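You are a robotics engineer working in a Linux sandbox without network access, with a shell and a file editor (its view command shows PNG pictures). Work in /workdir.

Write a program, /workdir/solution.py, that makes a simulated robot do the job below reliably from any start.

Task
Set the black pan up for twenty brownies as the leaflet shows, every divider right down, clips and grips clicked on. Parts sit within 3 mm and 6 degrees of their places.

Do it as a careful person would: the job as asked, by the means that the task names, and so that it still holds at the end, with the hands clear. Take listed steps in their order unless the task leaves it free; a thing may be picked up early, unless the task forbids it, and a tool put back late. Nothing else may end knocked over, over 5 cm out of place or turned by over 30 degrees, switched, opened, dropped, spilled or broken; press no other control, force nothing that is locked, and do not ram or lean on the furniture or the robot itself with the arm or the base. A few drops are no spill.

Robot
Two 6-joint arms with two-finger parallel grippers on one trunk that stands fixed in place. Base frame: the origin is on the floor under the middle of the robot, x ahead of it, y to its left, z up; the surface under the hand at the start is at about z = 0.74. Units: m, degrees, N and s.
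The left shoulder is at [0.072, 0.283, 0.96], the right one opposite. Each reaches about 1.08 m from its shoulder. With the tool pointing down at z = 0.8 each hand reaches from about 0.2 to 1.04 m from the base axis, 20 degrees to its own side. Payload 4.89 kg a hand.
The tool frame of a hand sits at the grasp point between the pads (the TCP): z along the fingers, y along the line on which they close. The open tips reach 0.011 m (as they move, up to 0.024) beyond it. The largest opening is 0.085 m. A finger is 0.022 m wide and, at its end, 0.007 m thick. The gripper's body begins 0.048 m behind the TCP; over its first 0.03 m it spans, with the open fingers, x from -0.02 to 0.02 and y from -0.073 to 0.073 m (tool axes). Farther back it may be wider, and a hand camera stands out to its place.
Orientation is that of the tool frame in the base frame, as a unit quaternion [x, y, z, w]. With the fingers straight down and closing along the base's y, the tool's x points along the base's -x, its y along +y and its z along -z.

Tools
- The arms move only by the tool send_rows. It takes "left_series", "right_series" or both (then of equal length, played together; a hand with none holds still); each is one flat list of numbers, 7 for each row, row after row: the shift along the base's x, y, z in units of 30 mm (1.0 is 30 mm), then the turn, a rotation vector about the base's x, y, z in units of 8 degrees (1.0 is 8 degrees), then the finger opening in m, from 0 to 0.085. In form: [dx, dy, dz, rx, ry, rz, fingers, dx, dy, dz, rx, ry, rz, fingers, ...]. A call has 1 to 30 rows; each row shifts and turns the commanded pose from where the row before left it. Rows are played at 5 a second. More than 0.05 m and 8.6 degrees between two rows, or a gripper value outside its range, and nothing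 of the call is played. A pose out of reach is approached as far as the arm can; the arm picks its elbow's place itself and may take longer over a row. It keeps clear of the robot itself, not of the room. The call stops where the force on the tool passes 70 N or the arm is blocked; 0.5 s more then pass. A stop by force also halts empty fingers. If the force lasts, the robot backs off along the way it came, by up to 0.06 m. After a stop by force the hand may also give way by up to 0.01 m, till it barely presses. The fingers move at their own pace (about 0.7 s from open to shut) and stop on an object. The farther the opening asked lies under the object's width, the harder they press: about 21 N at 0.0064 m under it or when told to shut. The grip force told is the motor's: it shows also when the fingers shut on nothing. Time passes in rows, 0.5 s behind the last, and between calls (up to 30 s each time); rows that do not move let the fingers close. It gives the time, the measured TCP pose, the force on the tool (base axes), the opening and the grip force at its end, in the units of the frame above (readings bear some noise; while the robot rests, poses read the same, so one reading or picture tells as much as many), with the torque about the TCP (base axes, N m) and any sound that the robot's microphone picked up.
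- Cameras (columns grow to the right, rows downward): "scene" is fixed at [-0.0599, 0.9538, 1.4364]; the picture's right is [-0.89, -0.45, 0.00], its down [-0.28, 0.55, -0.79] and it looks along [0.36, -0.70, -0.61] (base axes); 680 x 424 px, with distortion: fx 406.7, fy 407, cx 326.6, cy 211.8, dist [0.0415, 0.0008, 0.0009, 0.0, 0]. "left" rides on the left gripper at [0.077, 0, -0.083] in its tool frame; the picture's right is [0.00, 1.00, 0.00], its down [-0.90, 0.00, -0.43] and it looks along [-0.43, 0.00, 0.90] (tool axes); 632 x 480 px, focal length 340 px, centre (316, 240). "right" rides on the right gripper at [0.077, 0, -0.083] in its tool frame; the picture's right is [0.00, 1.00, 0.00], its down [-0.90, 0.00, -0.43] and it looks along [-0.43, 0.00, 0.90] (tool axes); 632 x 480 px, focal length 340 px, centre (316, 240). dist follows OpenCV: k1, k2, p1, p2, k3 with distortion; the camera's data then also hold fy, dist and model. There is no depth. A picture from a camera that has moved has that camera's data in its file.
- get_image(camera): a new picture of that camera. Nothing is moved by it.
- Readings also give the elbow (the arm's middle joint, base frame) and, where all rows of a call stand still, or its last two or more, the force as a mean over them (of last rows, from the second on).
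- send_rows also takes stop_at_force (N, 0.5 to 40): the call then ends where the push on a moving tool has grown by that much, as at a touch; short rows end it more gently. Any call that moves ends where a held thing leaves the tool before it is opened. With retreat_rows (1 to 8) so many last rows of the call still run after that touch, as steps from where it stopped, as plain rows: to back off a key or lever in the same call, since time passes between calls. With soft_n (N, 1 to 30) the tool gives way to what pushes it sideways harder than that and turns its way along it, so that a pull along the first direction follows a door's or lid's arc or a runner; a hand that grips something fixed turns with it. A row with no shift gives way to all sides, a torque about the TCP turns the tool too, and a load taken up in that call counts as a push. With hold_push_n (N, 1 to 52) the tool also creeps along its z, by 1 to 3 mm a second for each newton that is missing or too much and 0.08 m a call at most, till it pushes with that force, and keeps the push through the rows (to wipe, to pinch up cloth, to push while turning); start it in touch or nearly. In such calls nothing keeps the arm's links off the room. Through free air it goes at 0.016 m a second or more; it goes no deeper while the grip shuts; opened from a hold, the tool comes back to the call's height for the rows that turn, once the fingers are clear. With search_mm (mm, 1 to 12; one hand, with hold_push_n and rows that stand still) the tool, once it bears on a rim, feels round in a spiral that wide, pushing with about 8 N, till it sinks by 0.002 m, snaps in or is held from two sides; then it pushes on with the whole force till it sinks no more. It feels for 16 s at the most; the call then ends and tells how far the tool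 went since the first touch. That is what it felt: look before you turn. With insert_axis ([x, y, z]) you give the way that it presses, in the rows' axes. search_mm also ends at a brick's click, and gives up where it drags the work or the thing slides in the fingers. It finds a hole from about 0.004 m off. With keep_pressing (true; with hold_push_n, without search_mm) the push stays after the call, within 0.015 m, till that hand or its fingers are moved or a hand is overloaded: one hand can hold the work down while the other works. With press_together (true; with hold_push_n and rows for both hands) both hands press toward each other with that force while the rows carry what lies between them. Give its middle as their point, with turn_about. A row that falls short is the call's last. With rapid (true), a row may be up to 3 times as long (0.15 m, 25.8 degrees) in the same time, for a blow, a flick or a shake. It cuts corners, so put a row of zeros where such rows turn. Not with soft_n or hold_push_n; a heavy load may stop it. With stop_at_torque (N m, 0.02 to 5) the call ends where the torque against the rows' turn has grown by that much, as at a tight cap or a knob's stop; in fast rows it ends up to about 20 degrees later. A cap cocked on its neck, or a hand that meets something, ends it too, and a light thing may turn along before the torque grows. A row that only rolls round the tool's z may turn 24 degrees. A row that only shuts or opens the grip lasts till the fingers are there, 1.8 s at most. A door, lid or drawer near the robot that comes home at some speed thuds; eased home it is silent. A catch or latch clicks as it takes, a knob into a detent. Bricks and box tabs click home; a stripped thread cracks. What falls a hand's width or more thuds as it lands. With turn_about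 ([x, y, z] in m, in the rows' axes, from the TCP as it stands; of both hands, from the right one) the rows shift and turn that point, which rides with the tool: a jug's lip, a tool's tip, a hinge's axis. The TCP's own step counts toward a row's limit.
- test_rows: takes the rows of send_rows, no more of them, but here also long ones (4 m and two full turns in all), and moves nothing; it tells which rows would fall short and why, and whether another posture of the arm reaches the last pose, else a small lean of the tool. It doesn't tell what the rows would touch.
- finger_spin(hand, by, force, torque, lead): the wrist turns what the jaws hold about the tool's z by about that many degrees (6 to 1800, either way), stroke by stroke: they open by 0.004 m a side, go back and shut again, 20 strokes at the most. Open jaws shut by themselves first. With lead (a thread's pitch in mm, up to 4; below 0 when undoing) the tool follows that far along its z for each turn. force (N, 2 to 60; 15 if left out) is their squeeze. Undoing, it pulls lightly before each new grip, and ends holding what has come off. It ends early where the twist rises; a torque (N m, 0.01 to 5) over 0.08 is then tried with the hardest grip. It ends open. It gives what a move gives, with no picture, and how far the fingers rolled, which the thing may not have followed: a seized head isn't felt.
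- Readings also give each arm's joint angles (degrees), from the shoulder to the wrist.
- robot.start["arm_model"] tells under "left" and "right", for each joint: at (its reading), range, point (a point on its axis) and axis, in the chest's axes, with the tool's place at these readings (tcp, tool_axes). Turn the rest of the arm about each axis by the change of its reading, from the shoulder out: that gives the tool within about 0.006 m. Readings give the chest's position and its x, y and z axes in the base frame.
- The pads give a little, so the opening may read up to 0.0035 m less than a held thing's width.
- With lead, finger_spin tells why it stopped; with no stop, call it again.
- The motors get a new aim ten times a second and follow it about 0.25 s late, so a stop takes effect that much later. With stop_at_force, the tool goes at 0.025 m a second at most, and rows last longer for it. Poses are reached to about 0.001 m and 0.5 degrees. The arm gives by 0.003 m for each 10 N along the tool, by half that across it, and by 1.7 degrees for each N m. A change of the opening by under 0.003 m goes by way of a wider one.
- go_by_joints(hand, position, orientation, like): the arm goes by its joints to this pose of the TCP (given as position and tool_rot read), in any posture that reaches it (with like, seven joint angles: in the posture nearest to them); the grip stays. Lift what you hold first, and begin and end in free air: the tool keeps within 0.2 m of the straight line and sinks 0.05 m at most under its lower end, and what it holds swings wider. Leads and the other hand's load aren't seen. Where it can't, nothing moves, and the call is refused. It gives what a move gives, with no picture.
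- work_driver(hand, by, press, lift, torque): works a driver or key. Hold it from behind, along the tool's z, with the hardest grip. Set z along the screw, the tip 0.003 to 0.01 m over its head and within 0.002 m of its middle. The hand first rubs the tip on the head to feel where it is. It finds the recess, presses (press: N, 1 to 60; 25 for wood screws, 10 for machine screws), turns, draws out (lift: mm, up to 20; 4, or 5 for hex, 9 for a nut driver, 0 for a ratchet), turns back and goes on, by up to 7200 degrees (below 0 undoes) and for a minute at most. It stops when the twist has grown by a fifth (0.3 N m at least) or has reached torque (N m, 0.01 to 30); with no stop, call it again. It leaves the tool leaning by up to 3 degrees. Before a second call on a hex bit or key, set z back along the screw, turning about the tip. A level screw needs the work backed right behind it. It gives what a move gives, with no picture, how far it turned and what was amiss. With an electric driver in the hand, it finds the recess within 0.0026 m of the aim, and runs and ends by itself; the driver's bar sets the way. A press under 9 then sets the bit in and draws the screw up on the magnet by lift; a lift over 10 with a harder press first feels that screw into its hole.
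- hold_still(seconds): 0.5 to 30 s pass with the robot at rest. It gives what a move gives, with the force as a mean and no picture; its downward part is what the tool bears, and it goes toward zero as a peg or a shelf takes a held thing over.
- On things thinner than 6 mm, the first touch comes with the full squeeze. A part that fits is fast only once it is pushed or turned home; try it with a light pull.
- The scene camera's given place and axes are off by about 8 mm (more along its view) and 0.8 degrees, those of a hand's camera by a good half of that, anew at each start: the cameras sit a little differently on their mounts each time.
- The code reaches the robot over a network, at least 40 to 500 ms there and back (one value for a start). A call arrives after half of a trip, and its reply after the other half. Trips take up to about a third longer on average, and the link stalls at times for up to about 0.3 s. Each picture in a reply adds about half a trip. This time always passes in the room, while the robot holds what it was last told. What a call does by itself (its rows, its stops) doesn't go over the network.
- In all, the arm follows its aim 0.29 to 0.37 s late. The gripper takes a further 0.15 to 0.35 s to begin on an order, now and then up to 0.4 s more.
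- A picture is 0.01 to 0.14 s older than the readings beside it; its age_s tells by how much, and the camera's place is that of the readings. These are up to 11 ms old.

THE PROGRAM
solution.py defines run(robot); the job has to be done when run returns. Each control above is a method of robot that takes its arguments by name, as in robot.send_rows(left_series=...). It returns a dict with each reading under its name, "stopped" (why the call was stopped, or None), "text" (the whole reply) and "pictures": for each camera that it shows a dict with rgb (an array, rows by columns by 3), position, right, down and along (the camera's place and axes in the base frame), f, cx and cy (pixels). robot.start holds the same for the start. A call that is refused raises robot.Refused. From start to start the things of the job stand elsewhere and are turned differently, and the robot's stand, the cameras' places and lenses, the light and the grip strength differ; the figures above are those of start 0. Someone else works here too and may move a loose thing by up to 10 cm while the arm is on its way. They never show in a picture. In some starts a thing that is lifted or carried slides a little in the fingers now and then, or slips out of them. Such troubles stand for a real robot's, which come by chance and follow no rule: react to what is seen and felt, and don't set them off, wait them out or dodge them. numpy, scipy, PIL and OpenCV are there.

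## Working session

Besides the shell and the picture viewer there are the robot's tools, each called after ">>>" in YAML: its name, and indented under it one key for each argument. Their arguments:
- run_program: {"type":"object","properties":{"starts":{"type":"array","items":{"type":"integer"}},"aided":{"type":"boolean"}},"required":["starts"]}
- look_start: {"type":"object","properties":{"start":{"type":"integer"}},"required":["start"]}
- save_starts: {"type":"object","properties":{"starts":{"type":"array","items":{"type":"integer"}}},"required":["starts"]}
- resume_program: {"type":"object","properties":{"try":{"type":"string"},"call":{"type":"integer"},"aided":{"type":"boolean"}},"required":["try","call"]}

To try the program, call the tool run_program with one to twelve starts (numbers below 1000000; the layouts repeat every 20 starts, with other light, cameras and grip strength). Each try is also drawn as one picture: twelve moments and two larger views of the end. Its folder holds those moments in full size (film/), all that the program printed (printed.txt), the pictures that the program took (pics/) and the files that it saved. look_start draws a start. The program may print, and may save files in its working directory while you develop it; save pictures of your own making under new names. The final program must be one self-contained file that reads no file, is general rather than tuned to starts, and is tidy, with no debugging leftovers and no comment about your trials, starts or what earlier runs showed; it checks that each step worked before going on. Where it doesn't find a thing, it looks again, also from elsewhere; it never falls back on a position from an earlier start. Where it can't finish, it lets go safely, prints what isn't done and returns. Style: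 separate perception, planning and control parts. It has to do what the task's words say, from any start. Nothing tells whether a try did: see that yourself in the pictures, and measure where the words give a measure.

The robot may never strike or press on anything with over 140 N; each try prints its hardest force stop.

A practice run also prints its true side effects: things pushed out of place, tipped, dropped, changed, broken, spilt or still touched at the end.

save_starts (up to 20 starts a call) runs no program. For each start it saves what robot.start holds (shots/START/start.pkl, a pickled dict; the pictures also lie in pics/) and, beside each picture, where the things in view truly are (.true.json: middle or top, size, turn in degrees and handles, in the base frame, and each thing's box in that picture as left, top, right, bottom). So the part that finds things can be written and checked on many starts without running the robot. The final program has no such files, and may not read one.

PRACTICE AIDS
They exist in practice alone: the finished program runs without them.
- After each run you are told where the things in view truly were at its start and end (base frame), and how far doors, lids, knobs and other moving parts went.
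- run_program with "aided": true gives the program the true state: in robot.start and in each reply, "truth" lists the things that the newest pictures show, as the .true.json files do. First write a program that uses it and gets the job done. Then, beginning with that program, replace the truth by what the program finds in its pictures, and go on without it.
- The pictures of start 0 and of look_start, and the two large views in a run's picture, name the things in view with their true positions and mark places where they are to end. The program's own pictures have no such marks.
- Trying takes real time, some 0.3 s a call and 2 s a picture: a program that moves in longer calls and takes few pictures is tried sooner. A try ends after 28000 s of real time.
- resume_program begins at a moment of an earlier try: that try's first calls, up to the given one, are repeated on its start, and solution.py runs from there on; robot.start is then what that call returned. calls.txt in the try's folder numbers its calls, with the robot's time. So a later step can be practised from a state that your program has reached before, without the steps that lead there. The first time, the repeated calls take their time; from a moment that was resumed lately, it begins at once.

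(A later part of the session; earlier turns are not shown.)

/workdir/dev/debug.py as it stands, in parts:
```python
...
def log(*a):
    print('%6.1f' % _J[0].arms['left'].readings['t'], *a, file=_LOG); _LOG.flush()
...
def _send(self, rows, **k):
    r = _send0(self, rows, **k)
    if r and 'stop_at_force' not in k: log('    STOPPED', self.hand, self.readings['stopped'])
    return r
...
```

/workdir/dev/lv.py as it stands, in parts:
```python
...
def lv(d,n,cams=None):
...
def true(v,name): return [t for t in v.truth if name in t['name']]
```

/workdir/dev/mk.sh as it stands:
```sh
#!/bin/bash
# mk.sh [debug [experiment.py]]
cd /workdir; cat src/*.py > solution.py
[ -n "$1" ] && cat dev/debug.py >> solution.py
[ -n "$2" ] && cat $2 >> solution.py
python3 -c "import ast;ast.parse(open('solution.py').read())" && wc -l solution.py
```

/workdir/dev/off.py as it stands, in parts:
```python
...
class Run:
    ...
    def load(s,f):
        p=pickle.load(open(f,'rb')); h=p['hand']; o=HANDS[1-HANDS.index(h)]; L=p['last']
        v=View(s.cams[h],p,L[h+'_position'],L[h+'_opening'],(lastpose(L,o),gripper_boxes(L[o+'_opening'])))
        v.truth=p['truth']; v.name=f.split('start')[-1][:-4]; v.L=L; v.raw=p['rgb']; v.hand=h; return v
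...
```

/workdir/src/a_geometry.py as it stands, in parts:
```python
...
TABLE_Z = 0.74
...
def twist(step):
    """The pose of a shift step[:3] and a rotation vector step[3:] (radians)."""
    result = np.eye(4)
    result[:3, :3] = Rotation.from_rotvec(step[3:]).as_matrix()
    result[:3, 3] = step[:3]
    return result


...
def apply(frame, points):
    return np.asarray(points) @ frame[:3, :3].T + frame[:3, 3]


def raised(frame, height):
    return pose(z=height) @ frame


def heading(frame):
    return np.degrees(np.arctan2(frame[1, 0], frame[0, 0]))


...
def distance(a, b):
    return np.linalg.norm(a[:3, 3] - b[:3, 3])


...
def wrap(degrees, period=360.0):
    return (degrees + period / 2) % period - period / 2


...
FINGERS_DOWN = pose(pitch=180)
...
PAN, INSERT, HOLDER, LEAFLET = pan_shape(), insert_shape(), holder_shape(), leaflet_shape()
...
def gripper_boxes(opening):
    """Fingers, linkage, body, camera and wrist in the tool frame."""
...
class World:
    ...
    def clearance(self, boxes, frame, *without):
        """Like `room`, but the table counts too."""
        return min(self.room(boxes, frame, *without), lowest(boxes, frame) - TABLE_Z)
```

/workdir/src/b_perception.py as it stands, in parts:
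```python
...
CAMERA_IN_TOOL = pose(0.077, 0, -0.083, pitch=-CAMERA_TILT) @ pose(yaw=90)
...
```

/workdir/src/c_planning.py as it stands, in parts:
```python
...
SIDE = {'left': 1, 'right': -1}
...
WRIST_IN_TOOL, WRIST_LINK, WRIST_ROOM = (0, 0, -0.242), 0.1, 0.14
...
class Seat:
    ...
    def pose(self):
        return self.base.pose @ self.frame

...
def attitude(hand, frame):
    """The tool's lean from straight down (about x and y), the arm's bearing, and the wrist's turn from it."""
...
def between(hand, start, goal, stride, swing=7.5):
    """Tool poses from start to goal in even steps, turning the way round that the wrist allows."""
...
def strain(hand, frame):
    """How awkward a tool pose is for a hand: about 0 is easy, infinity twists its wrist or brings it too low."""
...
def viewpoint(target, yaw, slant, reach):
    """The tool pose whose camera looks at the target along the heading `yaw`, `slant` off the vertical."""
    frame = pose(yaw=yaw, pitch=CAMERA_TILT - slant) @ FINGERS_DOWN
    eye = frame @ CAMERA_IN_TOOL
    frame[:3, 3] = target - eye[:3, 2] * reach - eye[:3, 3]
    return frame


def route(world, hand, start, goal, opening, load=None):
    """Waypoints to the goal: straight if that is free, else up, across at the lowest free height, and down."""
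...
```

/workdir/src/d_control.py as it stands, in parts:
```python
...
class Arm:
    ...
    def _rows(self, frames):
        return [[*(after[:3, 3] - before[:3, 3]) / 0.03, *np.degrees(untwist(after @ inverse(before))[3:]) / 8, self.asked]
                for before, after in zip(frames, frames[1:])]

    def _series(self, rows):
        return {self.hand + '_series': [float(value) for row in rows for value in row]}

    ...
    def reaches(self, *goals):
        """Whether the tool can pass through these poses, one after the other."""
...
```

>>> run_program:
  starts: [3,7]
  aided: true

```text
start 3: the program ran to its end; ended at 254 s after 135 calls; force stops 0; side effects: none; picture: runs/025_start3/film.png
truly, at the start (base frame, m): square-cornered baking pan middle [0.543, 0.161, 0.768], turned -89.0 degrees; lifting insert middle [0.505, 0.515, 0.78], turned 34.0 degrees; long divider middle [0.426, -0.18, 0.768], turned -71.0 degrees; long divider middle [0.457, -0.169, 0.768], turned -71.0 degrees; long divider middle [0.488, -0.159, 0.768], turned -71.0 degrees; short divider middle [0.301, -0.222, 0.768], turned -71.0 degrees; short divider middle [0.332, -0.211, 0.768], turned -71.0 degrees; short divider middle [0.363, -0.201, 0.768], turned -71.0 degrees; short divider middle [0.395, -0.19, 0.768], turned -71.0 degrees; rim clip middle [0.399, 0.113, 0.748], turned 57.0 degrees; handle grip middle [0.318, 0.319, 0.749], turned 88.0 degrees; rim clip middle [0.28, 0.165, 0.748], turned -81.0 degrees; handle grip middle [0.354, -0.008, 0.749], turned -79.0 degrees; strip holder middle [0.395, -0.19, 0.751], turned -71.0 degrees; leaflet middle [0.803, 0.126, 0.873], turned -90.0 degrees
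truly, at the end (base frame, m): square-cornered baking pan middle [0.543, 0.161, 0.768], turned -89.0 degrees; lifting insert middle [0.543, 0.16, 0.787], turned 90.0 degrees; long divider middle [0.426, -0.18, 0.768], turned -71.0 degrees; long divider middle [0.457, -0.169, 0.768], turned -71.0 degrees; long divider middle [0.488, -0.159, 0.768], turned -71.0 degrees; short divider middle [0.301, -0.222, 0.768], turned -71.0 degrees; short divider middle [0.332, -0.211, 0.768], turned -71.0 degrees; short divider middle [0.363, -0.201, 0.768], turned -71.0 degrees; short divider middle [0.395, -0.19, 0.768], turned -71.0 degrees; rim clip middle [0.399, 0.113, 0.748], turned 57.0 degrees; handle grip middle [0.673, 0.606, 0.749], turned -63.0 degrees; rim clip middle [0.548, 0.337, 0.75], turned 8.0 degrees; handle grip middle [0.354, -0.008, 0.749], turned -79.0 degrees; leaflet middle [0.803, 0.126, 0.873], turned -90.0 degrees
Traceback (most recent call last):
  File "solution.py", line 1730, in run
    try: job.run() if 'experiment' not in globals() else experiment(job, robot)
                                                         ~~~~~~~~~~^^^^^^^^^^^^
  File "solution.py", line 1747, in experiment
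    if tilt(part.pose) < 135: job.attempt(topple, part, x, y, 1, recover=job.recover)
                              ~~~~~~~~~~~^^^^^^^^^^^^^^^^^^^^^^^^^^^^^^^^^^^^^^^^^^^^
  File "solution.py", line 1614, in attempt
    step(*arguments)
    ~~~~^^^^^^^^^^^^
  File "solution.py", line 1737, in topple
    _, hand, g = next(c for c in pick_choices(w, part) if job.arms[c[1]].alone().reaches(part.pose @ c[2].frame))
                 ~~~~^^^^^^^^^^^^^^^^^^^^^^^^^^^^^^^^^^^^^^^^^^^^^^^^^^^^^^^^^^^^^^^^^^^^^^^^^^^^^^^^^^^^^^^^^^^^
StopIteration

start 7: the program ran to its end; ended at 537 s after 388 calls; force stops 1, the hardest at 218 N; side effects: pressed on panning table with the arm or base; picture: runs/025_start7/film.png
truly, at the start (base frame, m): square-cornered baking pan middle [0.553, 0.136, 0.768], turned -94.0 degrees; lifting insert middle [0.543, 0.542, 0.78], turned 89.0 degrees; long divider middle [0.623, -0.188, 0.768], turned -84.0 degrees; long divider middle [0.656, -0.184, 0.768], turned -84.0 degrees; long divider middle [0.689, -0.18, 0.768], turned -84.0 degrees; short divider middle [0.492, -0.202, 0.768], turned -84.0 degrees; short divider middle [0.525, -0.199, 0.768], turned -84.0 degrees; short divider middle [0.558, -0.195, 0.768], turned -84.0 degrees; short divider middle [0.59, -0.191, 0.768], turned -84.0 degrees; rim clip middle [0.348, 0.175, 0.748], turned -168.0 degrees; handle grip middle [0.388, 0.307, 0.749], turned -18.0 degrees; rim clip middle [0.345, 0.104, 0.748], turned -57.0 degrees; handle grip middle [0.337, 0.0, 0.749], turned 1.0 degrees; leaflet middle [0.79, 0.207, 0.873], turned -93.0 degrees; strip holder middle [0.59, -0.191, 0.751], turned -84.0 degrees
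truly, at the end (base frame, m): square-cornered baking pan middle [0.553, 0.136, 0.768], turned -94.0 degrees; lifting insert middle [0.554, 0.135, 0.787], turned 86.0 degrees; long divider middle [0.623, -0.188, 0.768], turned -84.0 degrees; long divider middle [0.656, -0.184, 0.768], turned -84.0 degrees; long divider middle [0.689, -0.18, 0.768], turned -84.0 degrees; short divider middle [0.492, -0.202, 0.768], turned -84.0 degrees; short divider middle [0.525, -0.199, 0.768], turned -84.0 degrees; short divider middle [0.558, -0.195, 0.768], turned -84.0 degrees; short divider middle [0.59, -0.191, 0.768], turned -84.0 degrees; rim clip middle [0.649, 0.129, 0.799], turned -94.0 degrees; handle grip middle [0.541, -0.016, 0.797], turned -94.0 degrees; rim clip middle [0.345, 0.104, 0.748], turned -57.0 degrees; handle grip middle [0.564, 0.288, 0.797], turned 86.0 degrees; leaflet middle [0.79, 0.207, 0.873], turned -93.0 degrees; strip holder middle [0.59, -0.191, 0.751], turned -84.0 degrees
ort of its goal
Setback: the left hand fell short of its goal
Setback: the left hand fell short of its goal
Setback: the left hand fell short of its goal
Setback: the left hand fell short of its goal
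Setback: the left hand fell short of its goal
Setback: the left hand fell short of its goal
Setback: the left hand fell short of its goal
Setback: the left hand fell short of its goal
Setback: the left hand fell short of its goal
Setback: the left hand fell short of its goal
Setback: the left hand fell short of its goal
Setback: the left hand fell short of its goal
Setback: the left hand fell short of its goal
Setback: the left hand fell short of its goal
Setback: the left hand fell short of its goal
Setback: the left hand fell short of its goal
Setback: the left hand fell short of its goal
Setback: the left hand fell short of its goal
Setback: the left hand fell short of its goal
Setback: the left hand fell short of its goal
Setback: the left hand fell short of its goal
Setback: the left hand fell short of its goal
Setback: the left hand fell short of its goal
Setback: the left hand fell short of its goal
Setback: the left hand fell short of its goal
Setback: the left hand fell short of its goal
Setback: the left hand fell short of its goal
Setback: the left hand fell short of its goal
Setback: the left hand fell short of its goal
Setback: the left hand fell short of its goal
Setback: the left hand fell short of its goal
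Setback: the left hand fell short of its goal
Setback: the left hand fell short of its goal
Setback: the left hand fell short of its goal
Setback: the left hand fell short of its goal
Setback: the left hand fell short of its goal
Setback: the left hand fell short of its goal
Setback: the left hand fell short of its goal
Setback: the left hand fell short of its goal
Setback: the left hand fell short of its goal
Setback: the left hand fell short of its goal
Setback: the left hand fell short of its goal
Setback: the left hand fell short of its goal
Setback: the left hand fell short of its goal
Setback: the left hand fell short of its goal
Setback: the left hand fell short of its goal
Setback: the left hand fell short of its goal
Setback: the left hand fell short of its goal
Setback: the left hand fell short of its goal
Setback: the left hand fell short of its goal
Setback: the left hand fell short of its goal
Setback: the left hand fell short of its goal
Setback: the left hand fell short of its goal
Setback: the left hand fell short of its goal
```

```bash
cd /workdir/runs; for s in 3 7; do echo "## $s"; grep "TRIAL\|wipe\|spot\|STOP\|SETB\|Error\|pick\|held F\|inspect\|click\|down at\|hand_over\|== " 025_start$s/log.txt | tail -n +9 | sed 's/index.*True)//' | cut -c1-170; done
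```

```text
## 3
 145.3  pick left handle grip [318.3 319.5 749. ] roll 0 at [ 0.  -0.  26.5] open 40 att [-0.   0.   7.7 -9.2]
 188.1   spot handle grip True 0.99/586 0.97/604 err [0.2 0.2 0.6] yaw 0.4 tilt 179.1/180 16s pics [19, 20, 21, 22, 23]  [673.2 606.2 749.6]
 188.1  pick left rim clip [280.5 165.6 748. ] roll 0 at [ 0.  -0.  26.7] open 38 att [ -0.    0.  -25.6 -55.8]
 253.4   spot rim clip False  err [  2.5 171.2  91.9] yaw -8.2 tilt 79.6/90 1s pics [26, 27, 28, 29, 30]  [550.5 508.2 841.9]
 253.4   spot rim clip True 0.99/395 0.97/378 err [ 0.8 -1.1 -0.5] yaw -0.6 tilt 98.1/90 14s pics [26, 27, 28, 29, 30]  [548.8 335.9 749.5]
    _, hand, g = next(c for c in pick_choices(w, part) if job.arms[c[1]].alone().reaches(part.pose @ c[2].frame))
## 7
 171.8  pick left handle grip [388.4 306.8 749. ] roll 0 at [-0.   0.  26.5] open 40 att [-0.   0.   3.7 68.1]
 207.2     STOPPED left stopped in row 3 (left hand): the force on the tool passed its limit at 218 N (the readings are from after the stop); the commanded pose is now th
 207.2 SETBACK in move the left hand fell short of its goal
 211.1 SETBACK in move the left hand fell short of its goal
 212.0     STOPPED left stopped in row 1 (left hand): the arm was blocked (arm near the robot's body); the commanded pose is now the measured one
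 212.0 SETBACK in move the left hand fell short of its goal
 213.3 SETBACK in move the left hand fell short of its goal
 214.3     STOPPED left stopped in row 1 (left hand): the arm was blocked (arm near the robot's body); the commanded pose is now the measured one
 214.3 SETBACK in move the left hand fell short of its goal
 215.3     STOPPED left stopped in row 1 (left hand): the arm was blocked (arm near the robot's body); the commanded pose is now the measured one
 215.3 SETBACK in move the left hand fell short of its goal
 216.3     STOPPED left stopped in row 1 (left hand): the arm was blocked (arm near the robot's body); the commanded pose is now the measured one
 216.3 SETBACK in move the left hand fell short of its goal
 217.5     STOPPED left stopped in row 2 (left hand): the arm was blocked (arm near the robot's body); the commanded pose is now the measured one
 217.5 SETBACK in move the left hand fell short of its goal
 218.8 SETBACK in move the left hand fell short of its goal
 219.8     STOPPED left stopped in row 1 (left hand): the arm was blocked (arm near the robot's body); the commanded pose is now the measured one
 219.8 SETBACK in move the left hand fell short of its goal
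 219.8  pick left handle grip [628.5 655.2 842.3] roll 270 at [-0.  15.7  9. ] open 36 att [-5.  -8.9 39.1 20.6]
 222.3 SETBACK in move the left hand fell short of its goal
 224.3 SETBACK in move the left hand fell short of its goal
 226.2 SETBACK in move the left hand fell short of its goal
 227.5     STOPPED left stopped in row 2 (left hand): the arm was blocked (arm near the robot's body); the commanded pose is now the measured one
 227.5 SETBACK in move the left hand fell short of its goal
 228.7 SETBACK in move the left hand fell short of its goal
 230.0 SETBACK in move the left hand fell short of its goal
 231.3 SETBACK in move the left hand fell short of its goal
 232.5 SETBACK in move the left hand fell short of its goal
 233.8 SETBACK in move the left hand fell short of its goal
 235.0 SETBACK in move the left hand fell short of its goal
 236.2 SETBACK in move the left hand fell short of its goal
 236.2  pick left handle grip [628.5 655.2 842.3] roll 270 at [-0.  15.7  9. ] open 36 att [-5.  -8.9 39.1 20.6]
 239.2 SETBACK in move the left hand fell short of its goal
 241.2 SETBACK in move the left hand fell short of its goal
 243.1 SETBACK in move the left hand fell short of its goal
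 244.1     STOPPED left stopped in row 1 (left hand): the arm was blocked (arm near the robot's body); the commanded pose is now the measured one
 244.1 SETBACK in move the left hand fell short of its goal
 245.3 SETBACK in move the left hand fell short of its goal
 246.6 SETBACK in move the left hand fell short of its goal
 247.8 SETBACK in move the left hand fell short of its goal
 249.0 SETBACK in move the left hand fell short of its goal
 250.3 SETBACK in move the left hand fell short of its goal
 251.6 SETBACK in move the left hand fell short of its goal
 252.8 SETBACK in move the left hand fell short of its goal
 252.8  pick left rim clip [348.2 175.1 748. ] roll 0 at [ 0.  -0.  26.7] open 38 att [  0.   -0.  -19.6  31.8]
 255.3 SETBACK in move the left hand fell short of its goal
 256.6 SETBACK in move the left hand fell short of its goal
 257.8 SETBACK in move the left hand fell short of its goal
 259.0 SETBACK in move the left hand fell short of its goal
 260.4 SETBACK in move the left hand fell short of its goal
 261.8 SETBACK in move the left hand fell short of its goal
 263.0 SETBACK in move the left hand fell short of its goal
 264.2 SETBACK in move the left hand fell short of its goal
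 265.5 SETBACK in move the left hand fell short of its goal
 266.5     STOPPED left stopped in row 1 (left hand): the arm was blocked (arm near the robot's body); the commanded pose is now the measured one
 266.5 SETBACK in move the left hand fell short of its goal
 266.5  pick left rim clip [348.2 175.1 748. ] roll 0 at [ 0.  -0.  26.7] open 38 att [  0.   -0.  -19.6  31.8]
 269.3 SETBACK in move the left hand fell short of its goal
 270.4     STOPPED left stopped in row 1 (left hand): the arm was blocked (arm near the robot's body); the commanded pose is now the measured one
 270.4 SETBACK in move the left hand fell short of its goal
 271.7 SETBACK in move the left hand fell short of its goal
 272.9 SETBACK in move the left hand fell short of its goal
 274.1 SETBACK in move the left hand fell short of its goal
 275.4 SETBACK in move the left hand fell short of its goal
 276.6 SETBACK in move the left hand fell short of its goal
 277.9 SETBACK in move the left hand fell short of its goal
 279.1 SETBACK in move the left hand fell short of its goal
 280.4 SETBACK in move the left hand fell short of its goal
 280.4  pick left rim clip [348.2 175.1 748. ] roll 0 at [ 0.  -0.  26.7] open 38 att [  0.   -0.  -19.6  31.8]
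 282.7 SETBACK in move the left hand fell short of its goal
 283.9 SETBACK in move the left hand fell short of its goal
 285.1 SETBACK in move the left hand fell short of its goal
 286.4 SETBACK in move the left hand fell short of its goal
 287.8 SETBACK in move the left hand fell short of its goal
 289.0 SETBACK in move the left hand fell short of its goal
 290.2 SETBACK in move the left hand fell short of its goal
 291.5 SETBACK in move the left hand fell short of its goal
 292.6 SETBACK in move the left hand fell short of its goal
 293.9 SETBACK in move the left hand fell short of its goal
 293.9 == fill rim clip [ 0.  96.2 51. ]
 293.9  pick left rim clip [348.2 175.1 748. ] roll 0 at [ 0.  -0.  26.7] open 38 att [  0.   -0.  -19.6  31.8]
 296.4 SETBACK in move the left hand fell short of its goal
 297.7 SETBACK in move the left hand fell short of its goal
 298.9 SETBACK in move the left hand fell short of its goal
 300.3 SETBACK in move the left hand fell short of its goal
 301.6 SETBACK in move the left hand fell short of its goal
 302.9 SETBACK in move the left hand fell short of its goal
 304.1 SETBACK in move the left hand fell short of its goal
 305.3 SETBACK in move the left hand fell short of its goal
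 306.6 SETBACK in move the left hand fell short of its goal
 307.8 SETBACK in move the left hand fell short of its goal
 307.8 == fill rim clip [  0.  -96.2  51. ]
 307.8  pick left rim clip [348.2 175.1 748. ] roll 0 at [ 0.  -0.  26.7] open 38 att [  0.   -0.  -19.6  31.8]
 310.3 SETBACK in move the left hand fell short of its goal
 311.5 SETBACK in move the left hand fell short of its goal
 312.8 SETBACK in move the left hand fell short of its goal
 314.0 SETBACK in move the left hand fell short of its goal
 315.2 SETBACK in move the left hand fell short of its goal
 316.5 SETBACK in move the left hand fell short of its goal
 317.7 SETBACK in move the left hand fell short of its goal
 318.9 SETBACK in move the left hand fell short of its goal
 320.3 SETBACK in move the left hand fell short of its goal
 343.6   spot handle grip True 0.99/499 0.94/509 err [1.  0.  0.2] yaw -0.5 tilt 177.2/180 15s pics [19, 20, 21, 22, 23]  [604.  700.  749.2]
 362.9 == fill rim clip [  0.  -96.2  51. ]
 362.9  pick left rim clip [348.2 175.1 748. ] roll 0 at [ 0.  -0.  26.7] open 38 att [  0.   -0.  -19.6  31.8]
 392.3   click_on True [-0.6 -0.9  0.3 -0.3  0.1 -0. ] snap
 400.8 == fill handle grip [152.4   0.   48. ]
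 400.8  pick left handle grip [336.9   0.5 749. ] roll 0 at [ 0.  -0.  26.5] open 40 att [  0.    0.  -41.1 -47.9]
 434.7   click_on True [ 0.2  0.2  0.6 -0.2  0.  -0.2] snap
 441.9 == fill handle grip [-152.4    0.    48. ]
 441.9  pick left handle grip [604.  700.  749.2] roll 180 at [ -5.   -0.  -10.9] open 40 att [-28.1 -10.4  49.9  54.8]
 459.3  hand_over [-42.4  -0.  -14.5 -75.5] [47.7  0.  12.3 77.7] at [20.4  0.  24.3]
 471.8   inspect 0.94/36 [-2.8 -0.  -2.7  0.  -0.7  0. ] err [ 0.3  3.5 -2. ] yaw -0.6 tilt 108.6/108
 501.2   down at [ 385. -185.  749.]
 501.2  pick right handle grip [ 385. -185.  749.] roll 0 at [-0.   0.  26.5] open 40 att [ 0.  -0.  16.4 73.6]
 529.2   click_on True [-0.4 -0.4  0.2 -0.2 -0.  -0.1] snap
```

```bash
cd /workdir/runs; awk '$1>195 && $1<215' 025_start7/log.txt | cut -c1-250; grep -n " 20[0-9]\.\| 21[0-2]\.\| 32[0-9]\." 025_start7/calls.txt | grep -v test_rows | head -30; ls 025_start7/film
```

```text
 204.2  find handle grip
 207.2     STOPPED left stopped in row 3 (left hand): the force on the tool passed its limit at 218 N (the readings are from after the stop); the commanded pose is now the measured one
 207.2 SETBACK in move the left hand fell short of its goal
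 207.2  find handle grip
 211.1 SETBACK in move the left hand fell short of its goal
 211.1  find handle grip
 212.0     STOPPED left stopped in row 1 (left hand): the arm was blocked (arm near the robot's body); the commanded pose is now the measured one
 212.0 SETBACK in move the left hand fell short of its goal
 212.0  find handle grip
 213.3 SETBACK in move the left hand fell short of its goal
 213.3  find handle grip
 214.3     STOPPED left stopped in row 1 (left hand): the arm was blocked (arm near the robot's body); the commanded pose is now the measured one
 214.3 SETBACK in move the left hand fell short of its goal
 214.3  find handle grip
98:98 201.1 s send_rows
99:99 202.5 s send_rows
100:100 204.2 s send_rows
102:102 207.2 s send_rows
104:104 211.1 s send_rows
106:106 212.0 s send_rows
267:267 320.3 s send_rows
269:269 321.6 s send_rows
270:270 328.4 s send_rows
271:271 329.8 s send_rows
272:272 329.9 s get_image
00_0s.png
01_30s.png
02_51s.png
03_110s.png
04_131s.png
05_166s.png
06_201s.png
07_248s.png
08_292s.png
09_378s.png
10_452s.png
11_537s.png
```

View /workdir/runs/025_start7/film.png

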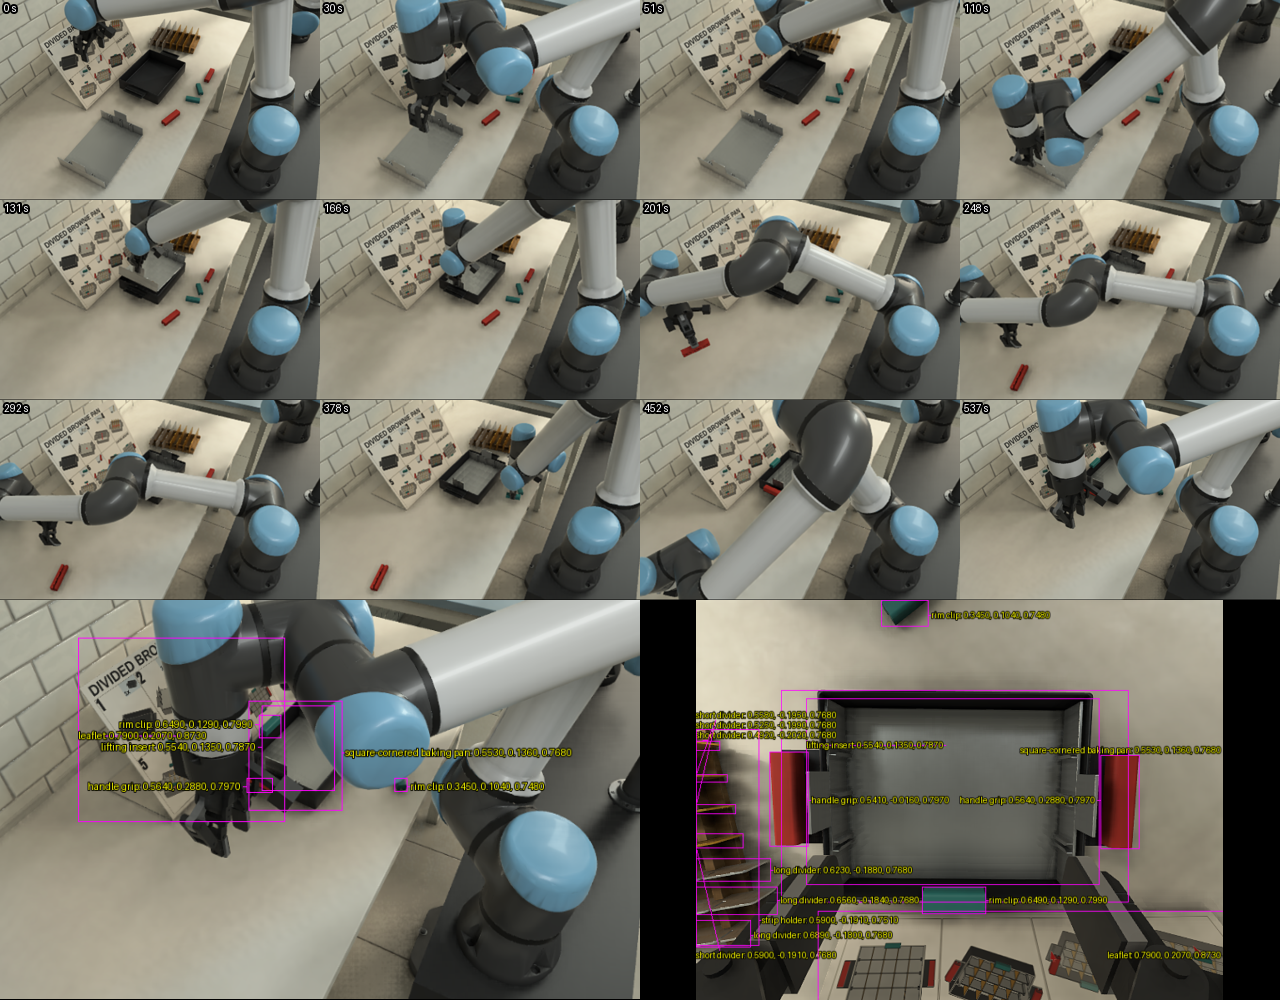

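```bash
cd /workdir; cat > dev/x_sing.py <<'E'

def experiment(job, robot):
    arm = job.arms['left']; R = arm.readings
    m = robot.start.get('arm_model')
    def show(tag): log(tag, arm.pose[:3, 3] * 1000, attitude('left', arm.pose), 'wrist', apply(arm.pose, WRIST_IN_TOOL) * 1000, R['left_joint angles'], R['left_wrist_force'], R.get('stopped'))
    show('start')
    target = np.array([0.62, 0.66, 0.765])
    for yaw in (-130, -70, 0):
        goal = viewpoint(target, yaw, 30, 0.34); log(yaw, goal[:3, 3] * 1000, strain('left', goal), arm.reaches(goal))
        if np.isfinite(strain('left', goal)) and arm.reaches(goal): break
    for f in between('left', arm.pose, goal, 0.035)[1:]:
        log('  goal', f[:3, 3] * 1000, attitude('left', f), robot.test_rows(**arm._series(arm._rows([arm.pose, f]))) ['text'][:150])
        stop = arm._send(arm._rows(between('left', arm.pose, f, 0.005, 1.5)), stop_at_force=8); show('step')
        if stop or distance(arm.pose, f) > 0.02: break
    p = robot.get_image(camera='scene')['pictures']['scene']['rgb']; cv2.imwrite('scene.png', p[..., ::-1])
E
dev/mk.sh d dev/x_sing.py
```

```text
1746 solution.py
```

>>> resume_program:
  try: "025_start7"
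  call: 100

```text
start 7: the program ran to its end; ended at 246 s after 46 calls; force stops 0; side effects: none; picture: runs/026_start7/film.png
truly, at the start (base frame, m): square-cornered baking pan middle [0.553, 0.136, 0.768], turned -94.0 degrees; lifting insert middle [0.543, 0.542, 0.78], turned 89.0 degrees; long divider middle [0.623, -0.188, 0.768], turned -84.0 degrees; long divider middle [0.656, -0.184, 0.768], turned -84.0 degrees; long divider middle [0.689, -0.18, 0.768], turned -84.0 degrees; short divider middle [0.492, -0.202, 0.768], turned -84.0 degrees; short divider middle [0.525, -0.199, 0.768], turned -84.0 degrees; short divider middle [0.558, -0.195, 0.768], turned -84.0 degrees; short divider middle [0.59, -0.191, 0.768], turned -84.0 degrees; rim clip middle [0.348, 0.175, 0.748], turned -168.0 degrees; handle grip middle [0.388, 0.307, 0.749], turned -18.0 degrees; rim clip middle [0.345, 0.104, 0.748], turned -57.0 degrees; handle grip middle [0.337, 0.0, 0.749], turned 1.0 degrees; leaflet middle [0.79, 0.207, 0.873], turned -93.0 degrees; strip holder middle [0.59, -0.191, 0.751], turned -84.0 degrees
truly, at the end (base frame, m): square-cornered baking pan middle [0.553, 0.136, 0.768], turned -94.0 degrees; lifting insert middle [0.553, 0.135, 0.787], turned 85.0 degrees; long divider middle [0.623, -0.188, 0.768], turned -84.0 degrees; long divider middle [0.656, -0.184, 0.768], turned -84.0 degrees; long divider middle [0.689, -0.18, 0.768], turned -84.0 degrees; short divider middle [0.492, -0.202, 0.768], turned -84.0 degrees; short divider middle [0.525, -0.199, 0.768], turned -84.0 degrees; short divider middle [0.558, -0.195, 0.768], turned -84.0 degrees; short divider middle [0.59, -0.191, 0.768], turned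 -84.0 degrees; rim clip middle [0.348, 0.175, 0.748], turned -168.0 degrees; handle grip middle [0.515, 0.731, 0.751], turned -4.0 degrees; rim clip middle [0.345, 0.104, 0.748], turned -57.0 degrees; handle grip middle [0.337, 0.0, 0.749], turned 1.0 degrees
```

```bash
cd /workdir/runs; cut -c1-260 026*/log.txt
```

```text
 201.8 start [668.  629.7 951.4] [39.4 69.4 15.9 44.4] wrist [875.1 512.2 994.2] [-15.8, 67.8, 0.0, 26.5, 18.6, 134.5, 79.7] [-0.1, -0.1, -0.9] None
 201.8 -130 [675.7 726.4 982.7] inf True
 201.8 -70 [590.3 741.5 982.7] -1.0823972232358763 True
 201.8   goal [664.3 635.  952.9] [37.3 66.  16.5 37.5] every row is in reach
 204.3 step [663.9 636.6 952.3] [37.3 66.2 16.6 37.8] wrist [ 868.5  521.3 1010.8] [-16.6, 63.6, 0.0, 32.9, 26.2, 134.2, 69.6] [-0.6, -0.6, -0.3] None
 204.3   goal [660.6 640.3 954.4] [35.2 62.6 17.2 30.6] every row is in reach
 206.5 step [661.1 640.5 953.5] [35.2 62.7 17.2 30.3] wrist [ 861.7  528.  1028.7] [-17.2, 59.6, 0.0, 38.5, 33.6, 133.6, 58.6] [-0.3, -0.2, -0.7] None
 206.5   goal [656.9 645.7 955.9] [33.2 59.3 18.  23.6] every row is in reach
 208.5 step [656.7 645.9 956.3] [33.3 59.2 18.  23.7] wrist [ 852.3  536.1 1047.2] [-18.0, 55.9, 0.0, 43.7, 40.4, 132.9, 48.9] [0.6, -0.7, -0.8] None
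 208.5   goal [653.2 651.  957.4] [31.1 55.9 18.8 16.6] every row is in reach
 210.5 step [653.  651.  956.9] [31.  55.7 18.8 16.7] wrist [ 842.7  545.5 1063.9] [-18.8, 52.5, 0.0, 48.3, 47.2, 131.7, 38.6] [1.2, 0.1, -0.7] None
 210.5   goal [649.5 656.3 958.9] [29.  52.5 19.7  9.5] every row is in reach
 212.5 step [649.3 656.  959.5] [29.1 52.5 19.7  9.2] wrist [ 832.7  554.3 1080.3] [-19.7, 49.6, 0.0, 52.2, 52.9, 130.7, 28.3] [0.4, 0.1, 0.0] None
 212.5   goal [645.8 661.6 960.4] [26.9 49.1 20.7  2.3] every row is in reach
 214.7 step [646.8 661.7 959.1] [27.2 49.5 20.7  2.4] wrist [ 823.6  564.6 1092.9] [-20.7, 47.2, 0.0, 55.5, 58.2, 129.2, 18.9] [-1.2, 0.3, -0.4] None
 214.7   goal [642.1 667.  961.8] [24.8 45.8 21.8 -5. ] every row is in reach
 216.8 step [641.3 668.  962.8] [24.5 45.4 22.  -4.9] wrist [ 808.3  578.1 1113.1] [-22.0, 43.8, 0.0, 59.6, 64.5, 127.0, 8.5] [1.0, 0.2, 0.0] None
 216.8   goal [638.4 672.3 963.3] [ 22.8  42.4  23.  -12.4] every row is in reach
 218.9 step [638.3 671.6 963. ] [ 23.1  42.5  22.9 -12.5] wrist [ 797.2  585.3 1123.8] [-22.9, 41.6, 0.0, 62.7, 69.2, 125.7, -0.9] [0.9, 0.2, 0.5] None
 218.9   goal [634.7 677.6 964.8] [ 20.7  39.   24.2 -19.8] every row is in reach
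 220.9 step [635.1 677.8 966.3] [ 20.4  39.1  24.3 -19.6] wrist [ 784.3  599.9 1140.2] [-24.3, 39.2, 0.0, 65.2, 73.6, 123.2, -10.1] [-0.2, 0.4, -0.3] None
 220.9   goal [631.  682.9 966.3] [ 18.6  35.6  25.5 -27.3] every row is in reach
 223.1 step [631.3 683.2 966.2] [ 18.6  35.5  25.6 -27.5] wrist [ 769.3  610.8 1151.4] [-25.6, 36.8, 0.0, 68.6, 78.8, 121.1, -20.0] [-1.1, 0.4, -0.2] None
 223.1   goal [627.3 688.3 967.8] [ 16.5  32.2  27.  -35. ] every row is in reach
 225.1 step [627.2 688.  967.5] [ 16.5  32.4  26.9 -34.8] wrist [ 755.   623.  1162.4] [-26.9, 34.8, 0.0, 71.1, 82.5, 118.6, -28.8] [-1.2, -1.2, 0.1] None
 225.1   goal [623.6 693.6 969.3] [ 14.5  28.9  28.5 -42.7] every row is in reach
 227.3 step [623.4 694.4 968.6] [ 14.8  28.7  28.4 -42.7] wrist [ 738.3  635.1 1173.2] [-28.4, 32.6, 0.0, 73.9, 86.9, 116.3, -38.1] [0.7, -0.1, 0.0] None
 227.3   goal [619.9 698.9 970.8] [ 12.4  25.5  30.  -50.4] every row is in reach
 229.2 step [620.  698.4 972.3] [ 12.1  25.7  30.1 -50.7] wrist [ 724.1  649.4 1185.2] [-30.0, 30.9, 0.0, 75.5, 89.2, 113.0, -47.3] [-0.4, 0.0, 0.0] None
 229.2   goal [616.2 704.2 972.3] [ 10.3  22.1  31.7 -58.3] every row is in reach
 231.3 step [615.8 703.7 971.5] [ 10.7  22.2  31.6 -58. ] wrist [ 706.6  660.1 1191.5] [-31.6, 28.9, 0.0, 78.3, 93.3, 110.5, -55.4] [-1.0, -0.3, -0.3] None
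 231.3   goal [612.5 709.6 973.8] [  8.2  18.7  33.4 -66.2] every row is in reach
 233.4 step [612.4 710.2 973.9] [  8.   18.8  33.5 -66.4] wrist [ 690.   676.9 1200.7] [-33.5, 27.3, 0.0, 80.0, 95.8, 107.0, -64.6] [0.2, 0.0, 0.6] None
 233.4   goal [608.8 714.9 975.3] [  6.2  15.4  35.3 -74.3] every row is in reach
 235.4 step [608.8 715.2 974.9] [  6.2  15.2  35.3 -74.2] wrist [ 672.3  689.2 1207. ] [-35.3, 25.5, 0.0, 82.4, 99.0, 103.9, -73.1] [-0.3, 0.7, 0.1] None
 235.4   goal [605.1 720.2 976.8] [  4.1  12.   37.2 -82.4] every row is in reach
 237.4 step [605.8 719.6 976.4] [  3.6  11.9  37.2 -82.7] wrist [ 655.8  704.4 1212.7] [-37.2, 24.3, 0.0, 83.9, 100.8, 100.2, -82.0] [0.4, -0.3, 0.6] None
 237.4   goal [601.4 725.5 978.3] [  2.    8.6  39.1 -90.5] every row is in reach
 239.6 step [601.7 725.9 978.7] [  2.1   8.4  39.2 -90.2] wrist [ 637.   717.  1217.9] [-39.1, 22.6, 0.0, 86.0, 103.5, 96.9, -89.9] [0.6, -0.3, -0.2] None
 239.6   goal [597.7 730.8 979.8] [ -0.1   5.2  41.1 -98.7] every row is in reach
 241.8 step [596.7 730.5 979.4] [ -0.1   5.4  41.1 -99.1] wrist [ 619.7  731.  1220.3] [-41.1, 21.5, 0.0, 87.5, 104.8, 93.5, -99.0] [-1.2, 1.0, 0.3] None
 241.8   goal [594.  736.2 981.3] [  -2.2    1.8   43.2 -107. ] every row is in reach
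 243.8 step [594.6 736.1 982.9] [  -1.9    1.7   43.1 -106.9] wrist [ 601.9  744.1 1224.7] [-43.1, 20.3, 0.0, 89.0, 106.7, 89.8, -107.0] [0.1, 0.8, -0.3] None
 243.8   goal [590.3 741.5 982.7] [  -4.2   -1.5   45.3 -115.3] every row is in reach
 245.8 step [590.5 740.9 982.3] [  -4.2   -1.6   45.3 -115.2] wrist [ 583.9  758.5 1223.6] [-45.3, 19.4, 0.0, 90.6, 108.0, 85.9, -115.4] [-0.1, 0.1, -0.7] None
```

```bash
cd /workdir; cat > /tmp/a.py <<'E'
exec(open('/workdir/dev/lv.py').read())
def stretch(hand,frame):
    b=attitude(hand,frame)[2]; n=pose(yaw=b)[:3,1]; link=np.cross(n,frame[:3,2]); link/=np.linalg.norm(link)
    v=apply(frame,WRIST_IN_TOOL)+0.1*link-(0.06,0.42*SIDE[hand],0.96)
    return np.linalg.norm(v-n*(v@n))
v=lv('025_start7',18); w=v.world; w.things[11].lost=True
s=twist(np.radians([0,0,0,39.4,69.4,0]))@pose(yaw=15.9+44.4)@FINGERS_DOWN; s[:3,3]=.668,.6297,.9514
goal=viewpoint(np.array([0.62,0.66,0.765]),-70,30,0.34)
print(stretch('left',s), w.clearance(gripper_boxes(0.085),s))
for f in route(w,'left',s,goal,0.085): print(f[:3,3],attitude('left',f),stretch('left',f))
R={'left':[],'right':[]}; X=[]
for d in glob.glob('/workdir/runs/015*')+glob.glob('/workdir/runs/021*'):
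    for f in glob.glob(d+'/*.pkl'):
        p=pickle.load(open(f,'rb')); q=p['pic']; T=pose(*p['tcp']); T[:3,:3]=Rotation.from_matrix(np.array([q['right'],q['down'],q['along']]).T).as_matrix()@CAMERA_IN_TOOL[:3,:3].T
        R[p['hand']].append(stretch(p['hand'],T)); X.append(apply(T,WRIST_IN_TOOL)[0])
for h in R: print(h,len(R[h]),np.percentile(R[h],[0,1,50,90,95,98,99,100])*1000)
print(np.percentile(X,[0,1,50,90,95,98,99,100])*1000)
E
python3 /tmp/a.py
```

```text
0.7953490237260382 0.02172786309080499
[0.67 0.63 1.03] [39.4  69.4  15.85 44.45] 0.8123773837674131
[0.59 0.74 1.03] [  -4.23   -1.54   45.33 -115.33] 0.5996777688337559
[0.59 0.74 0.98] [  -4.23   -1.54   45.33 -115.33] 0.5755252718835532
left 481 [150.47 164.09 472.8  604.82 618.03 663.71 702.59 727.95]
right 508 [174.34 235.08 534.48 704.48 759.36 784.33 798.02 810.28]
[ 83.49 209.26 490.04 635.24 653.14 679.32 688.51 744.  ]
```

```bash
cd /workdir; cat > /tmp/a.py <<'E'
exec(open('/workdir/dev/lv.py').read())
import json
def stretch(hand,frame):
    b=attitude(hand,frame)[2]; n=pose(yaw=b)[:3,1]; link=np.cross(n,frame[:3,2]); link/=np.linalg.norm(link)
    v=apply(frame,WRIST_IN_TOOL)+0.1*link-(0.06,0.42*SIDE[hand],0.96)
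    return np.linalg.norm(v-n*(v@n))
np.set_printoptions(precision=0)
for s in range(20):
    f=glob.glob('/workdir/shots/%d/pics/*scene*.true.json'%s)[0]; T=json.load(open(f))
    T=T if isinstance(T,list) else T.get('things') or T.get('truth')
    t=[t for t in T if 'pan' in t['name']][0]
    c=t.get('centre') or t.get('middle'); P=pose(c[0],c[1],TABLE_Z,t.get('yaw',t.get('turn',0)))
    a=wrap(heading(P)-90,180); m=apply(P,PAN.middle)
    D=[(a - 90, 0, 0.27), (a, 25, 0.36), (a + 90, 0, 0.27), (a + 90, 30, 0.36),(a,5,0.3),(a+45,20,.3),(a-45,0,.27)]
    far=max(stretch('right',raised(P@pose(x,y,0.05+0.007)@FINGERS_DOWN,h)) for x,y in((0,.046),(0,-.046),(.069,0),(-.069,0)) for h in (0,0.1))
    print(s,np.array(c[:2])*1000,'R',np.array([stretch('right',viewpoint(m,*d)) for d in D])*1000,'L',np.array([stretch('left',viewpoint(m,*d)) for d in D[:4]])*1000,'place %.0f'%(far*1000))
E
python3 /tmp/a.py
```

```text
0 [481. 126.] R [496. 613. 739. 558. 693. 620. 598.] L [529. 444. 389. 549.] place 661
1 [466. 176.] R [521. 645. 773. 582. 717. 650. 618.] L [484. 412. 366. 510.] place 693
2 [467. 150.] R [501. 626. 753. 564. 698. 630. 600.] L [501. 424. 374. 524.] place 673
3 [543. 161.] R [571. 666. 792. 626. 765. 682. 678.] L [557. 471. 423. 576.] place 720
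4 [590. 146.] R [586. 687. 815. 641. 780. 701. 690.] L [587. 507. 484. 609.] place 742
5 [446. 125.] R [473. 596. 720. 537. 671. 600. 574.] L [510. 425. 357. 530.] place 640
6 [551. 180.] R [593. 683. 809. 646. 786. 700. 701.] L [555. 469. 422. 575.] place 739
7 [553. 136.] R [554. 658. 785. 611. 749. 670. 658.] L [570. 486. 450. 590.] place 710
8 [475. 224.] R [583. 675. 800. 637. 776. 692. 691.] L [485. 405. 335. 507.] place 730
9 [444. 137.] R [474. 608. 734. 540. 671. 608. 570.] L [492. 416. 362. 516.] place 651
10 [497. 207.] R [568. 681. 811. 625. 763. 690. 668.] L [491. 420. 381. 517.] place 734
11 [508. 161.] R [546. 648. 774. 604. 741. 661. 652.] L [533. 447. 392. 553.] place 701
12 [561. 126.] R [564. 649. 772. 619. 756. 668. 675.] L [594. 500. 444. 610.] place 703
13 [516.  50.] R [480. 574. 691. 540. 674. 588. 591.] L [611. 509. 436. 623.] place 620
14 [493. 145.] R [531. 626. 749. 588. 725. 641. 639.] L [539. 447. 375. 556.] place 677
15 [471. 185.] R [526. 659. 788. 587. 720. 659. 617.] L [473. 409. 379. 502.] place 706
16 [486.  85.] R [476. 584. 705. 538. 672. 593. 583.] L [565. 470. 400. 581.] place 630
17 [573.  80.] R [539. 628. 749. 595. 732. 645. 649.] L [625. 528. 477. 640.] place 680
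18 [550. 154.] R [561. 670. 799. 618. 757. 681. 664.] L [554. 475. 446. 576.] place 723
19 [464. 176.] R [511. 652. 780. 574. 704. 649. 599.] L [468. 408. 382. 498.] place 696
```

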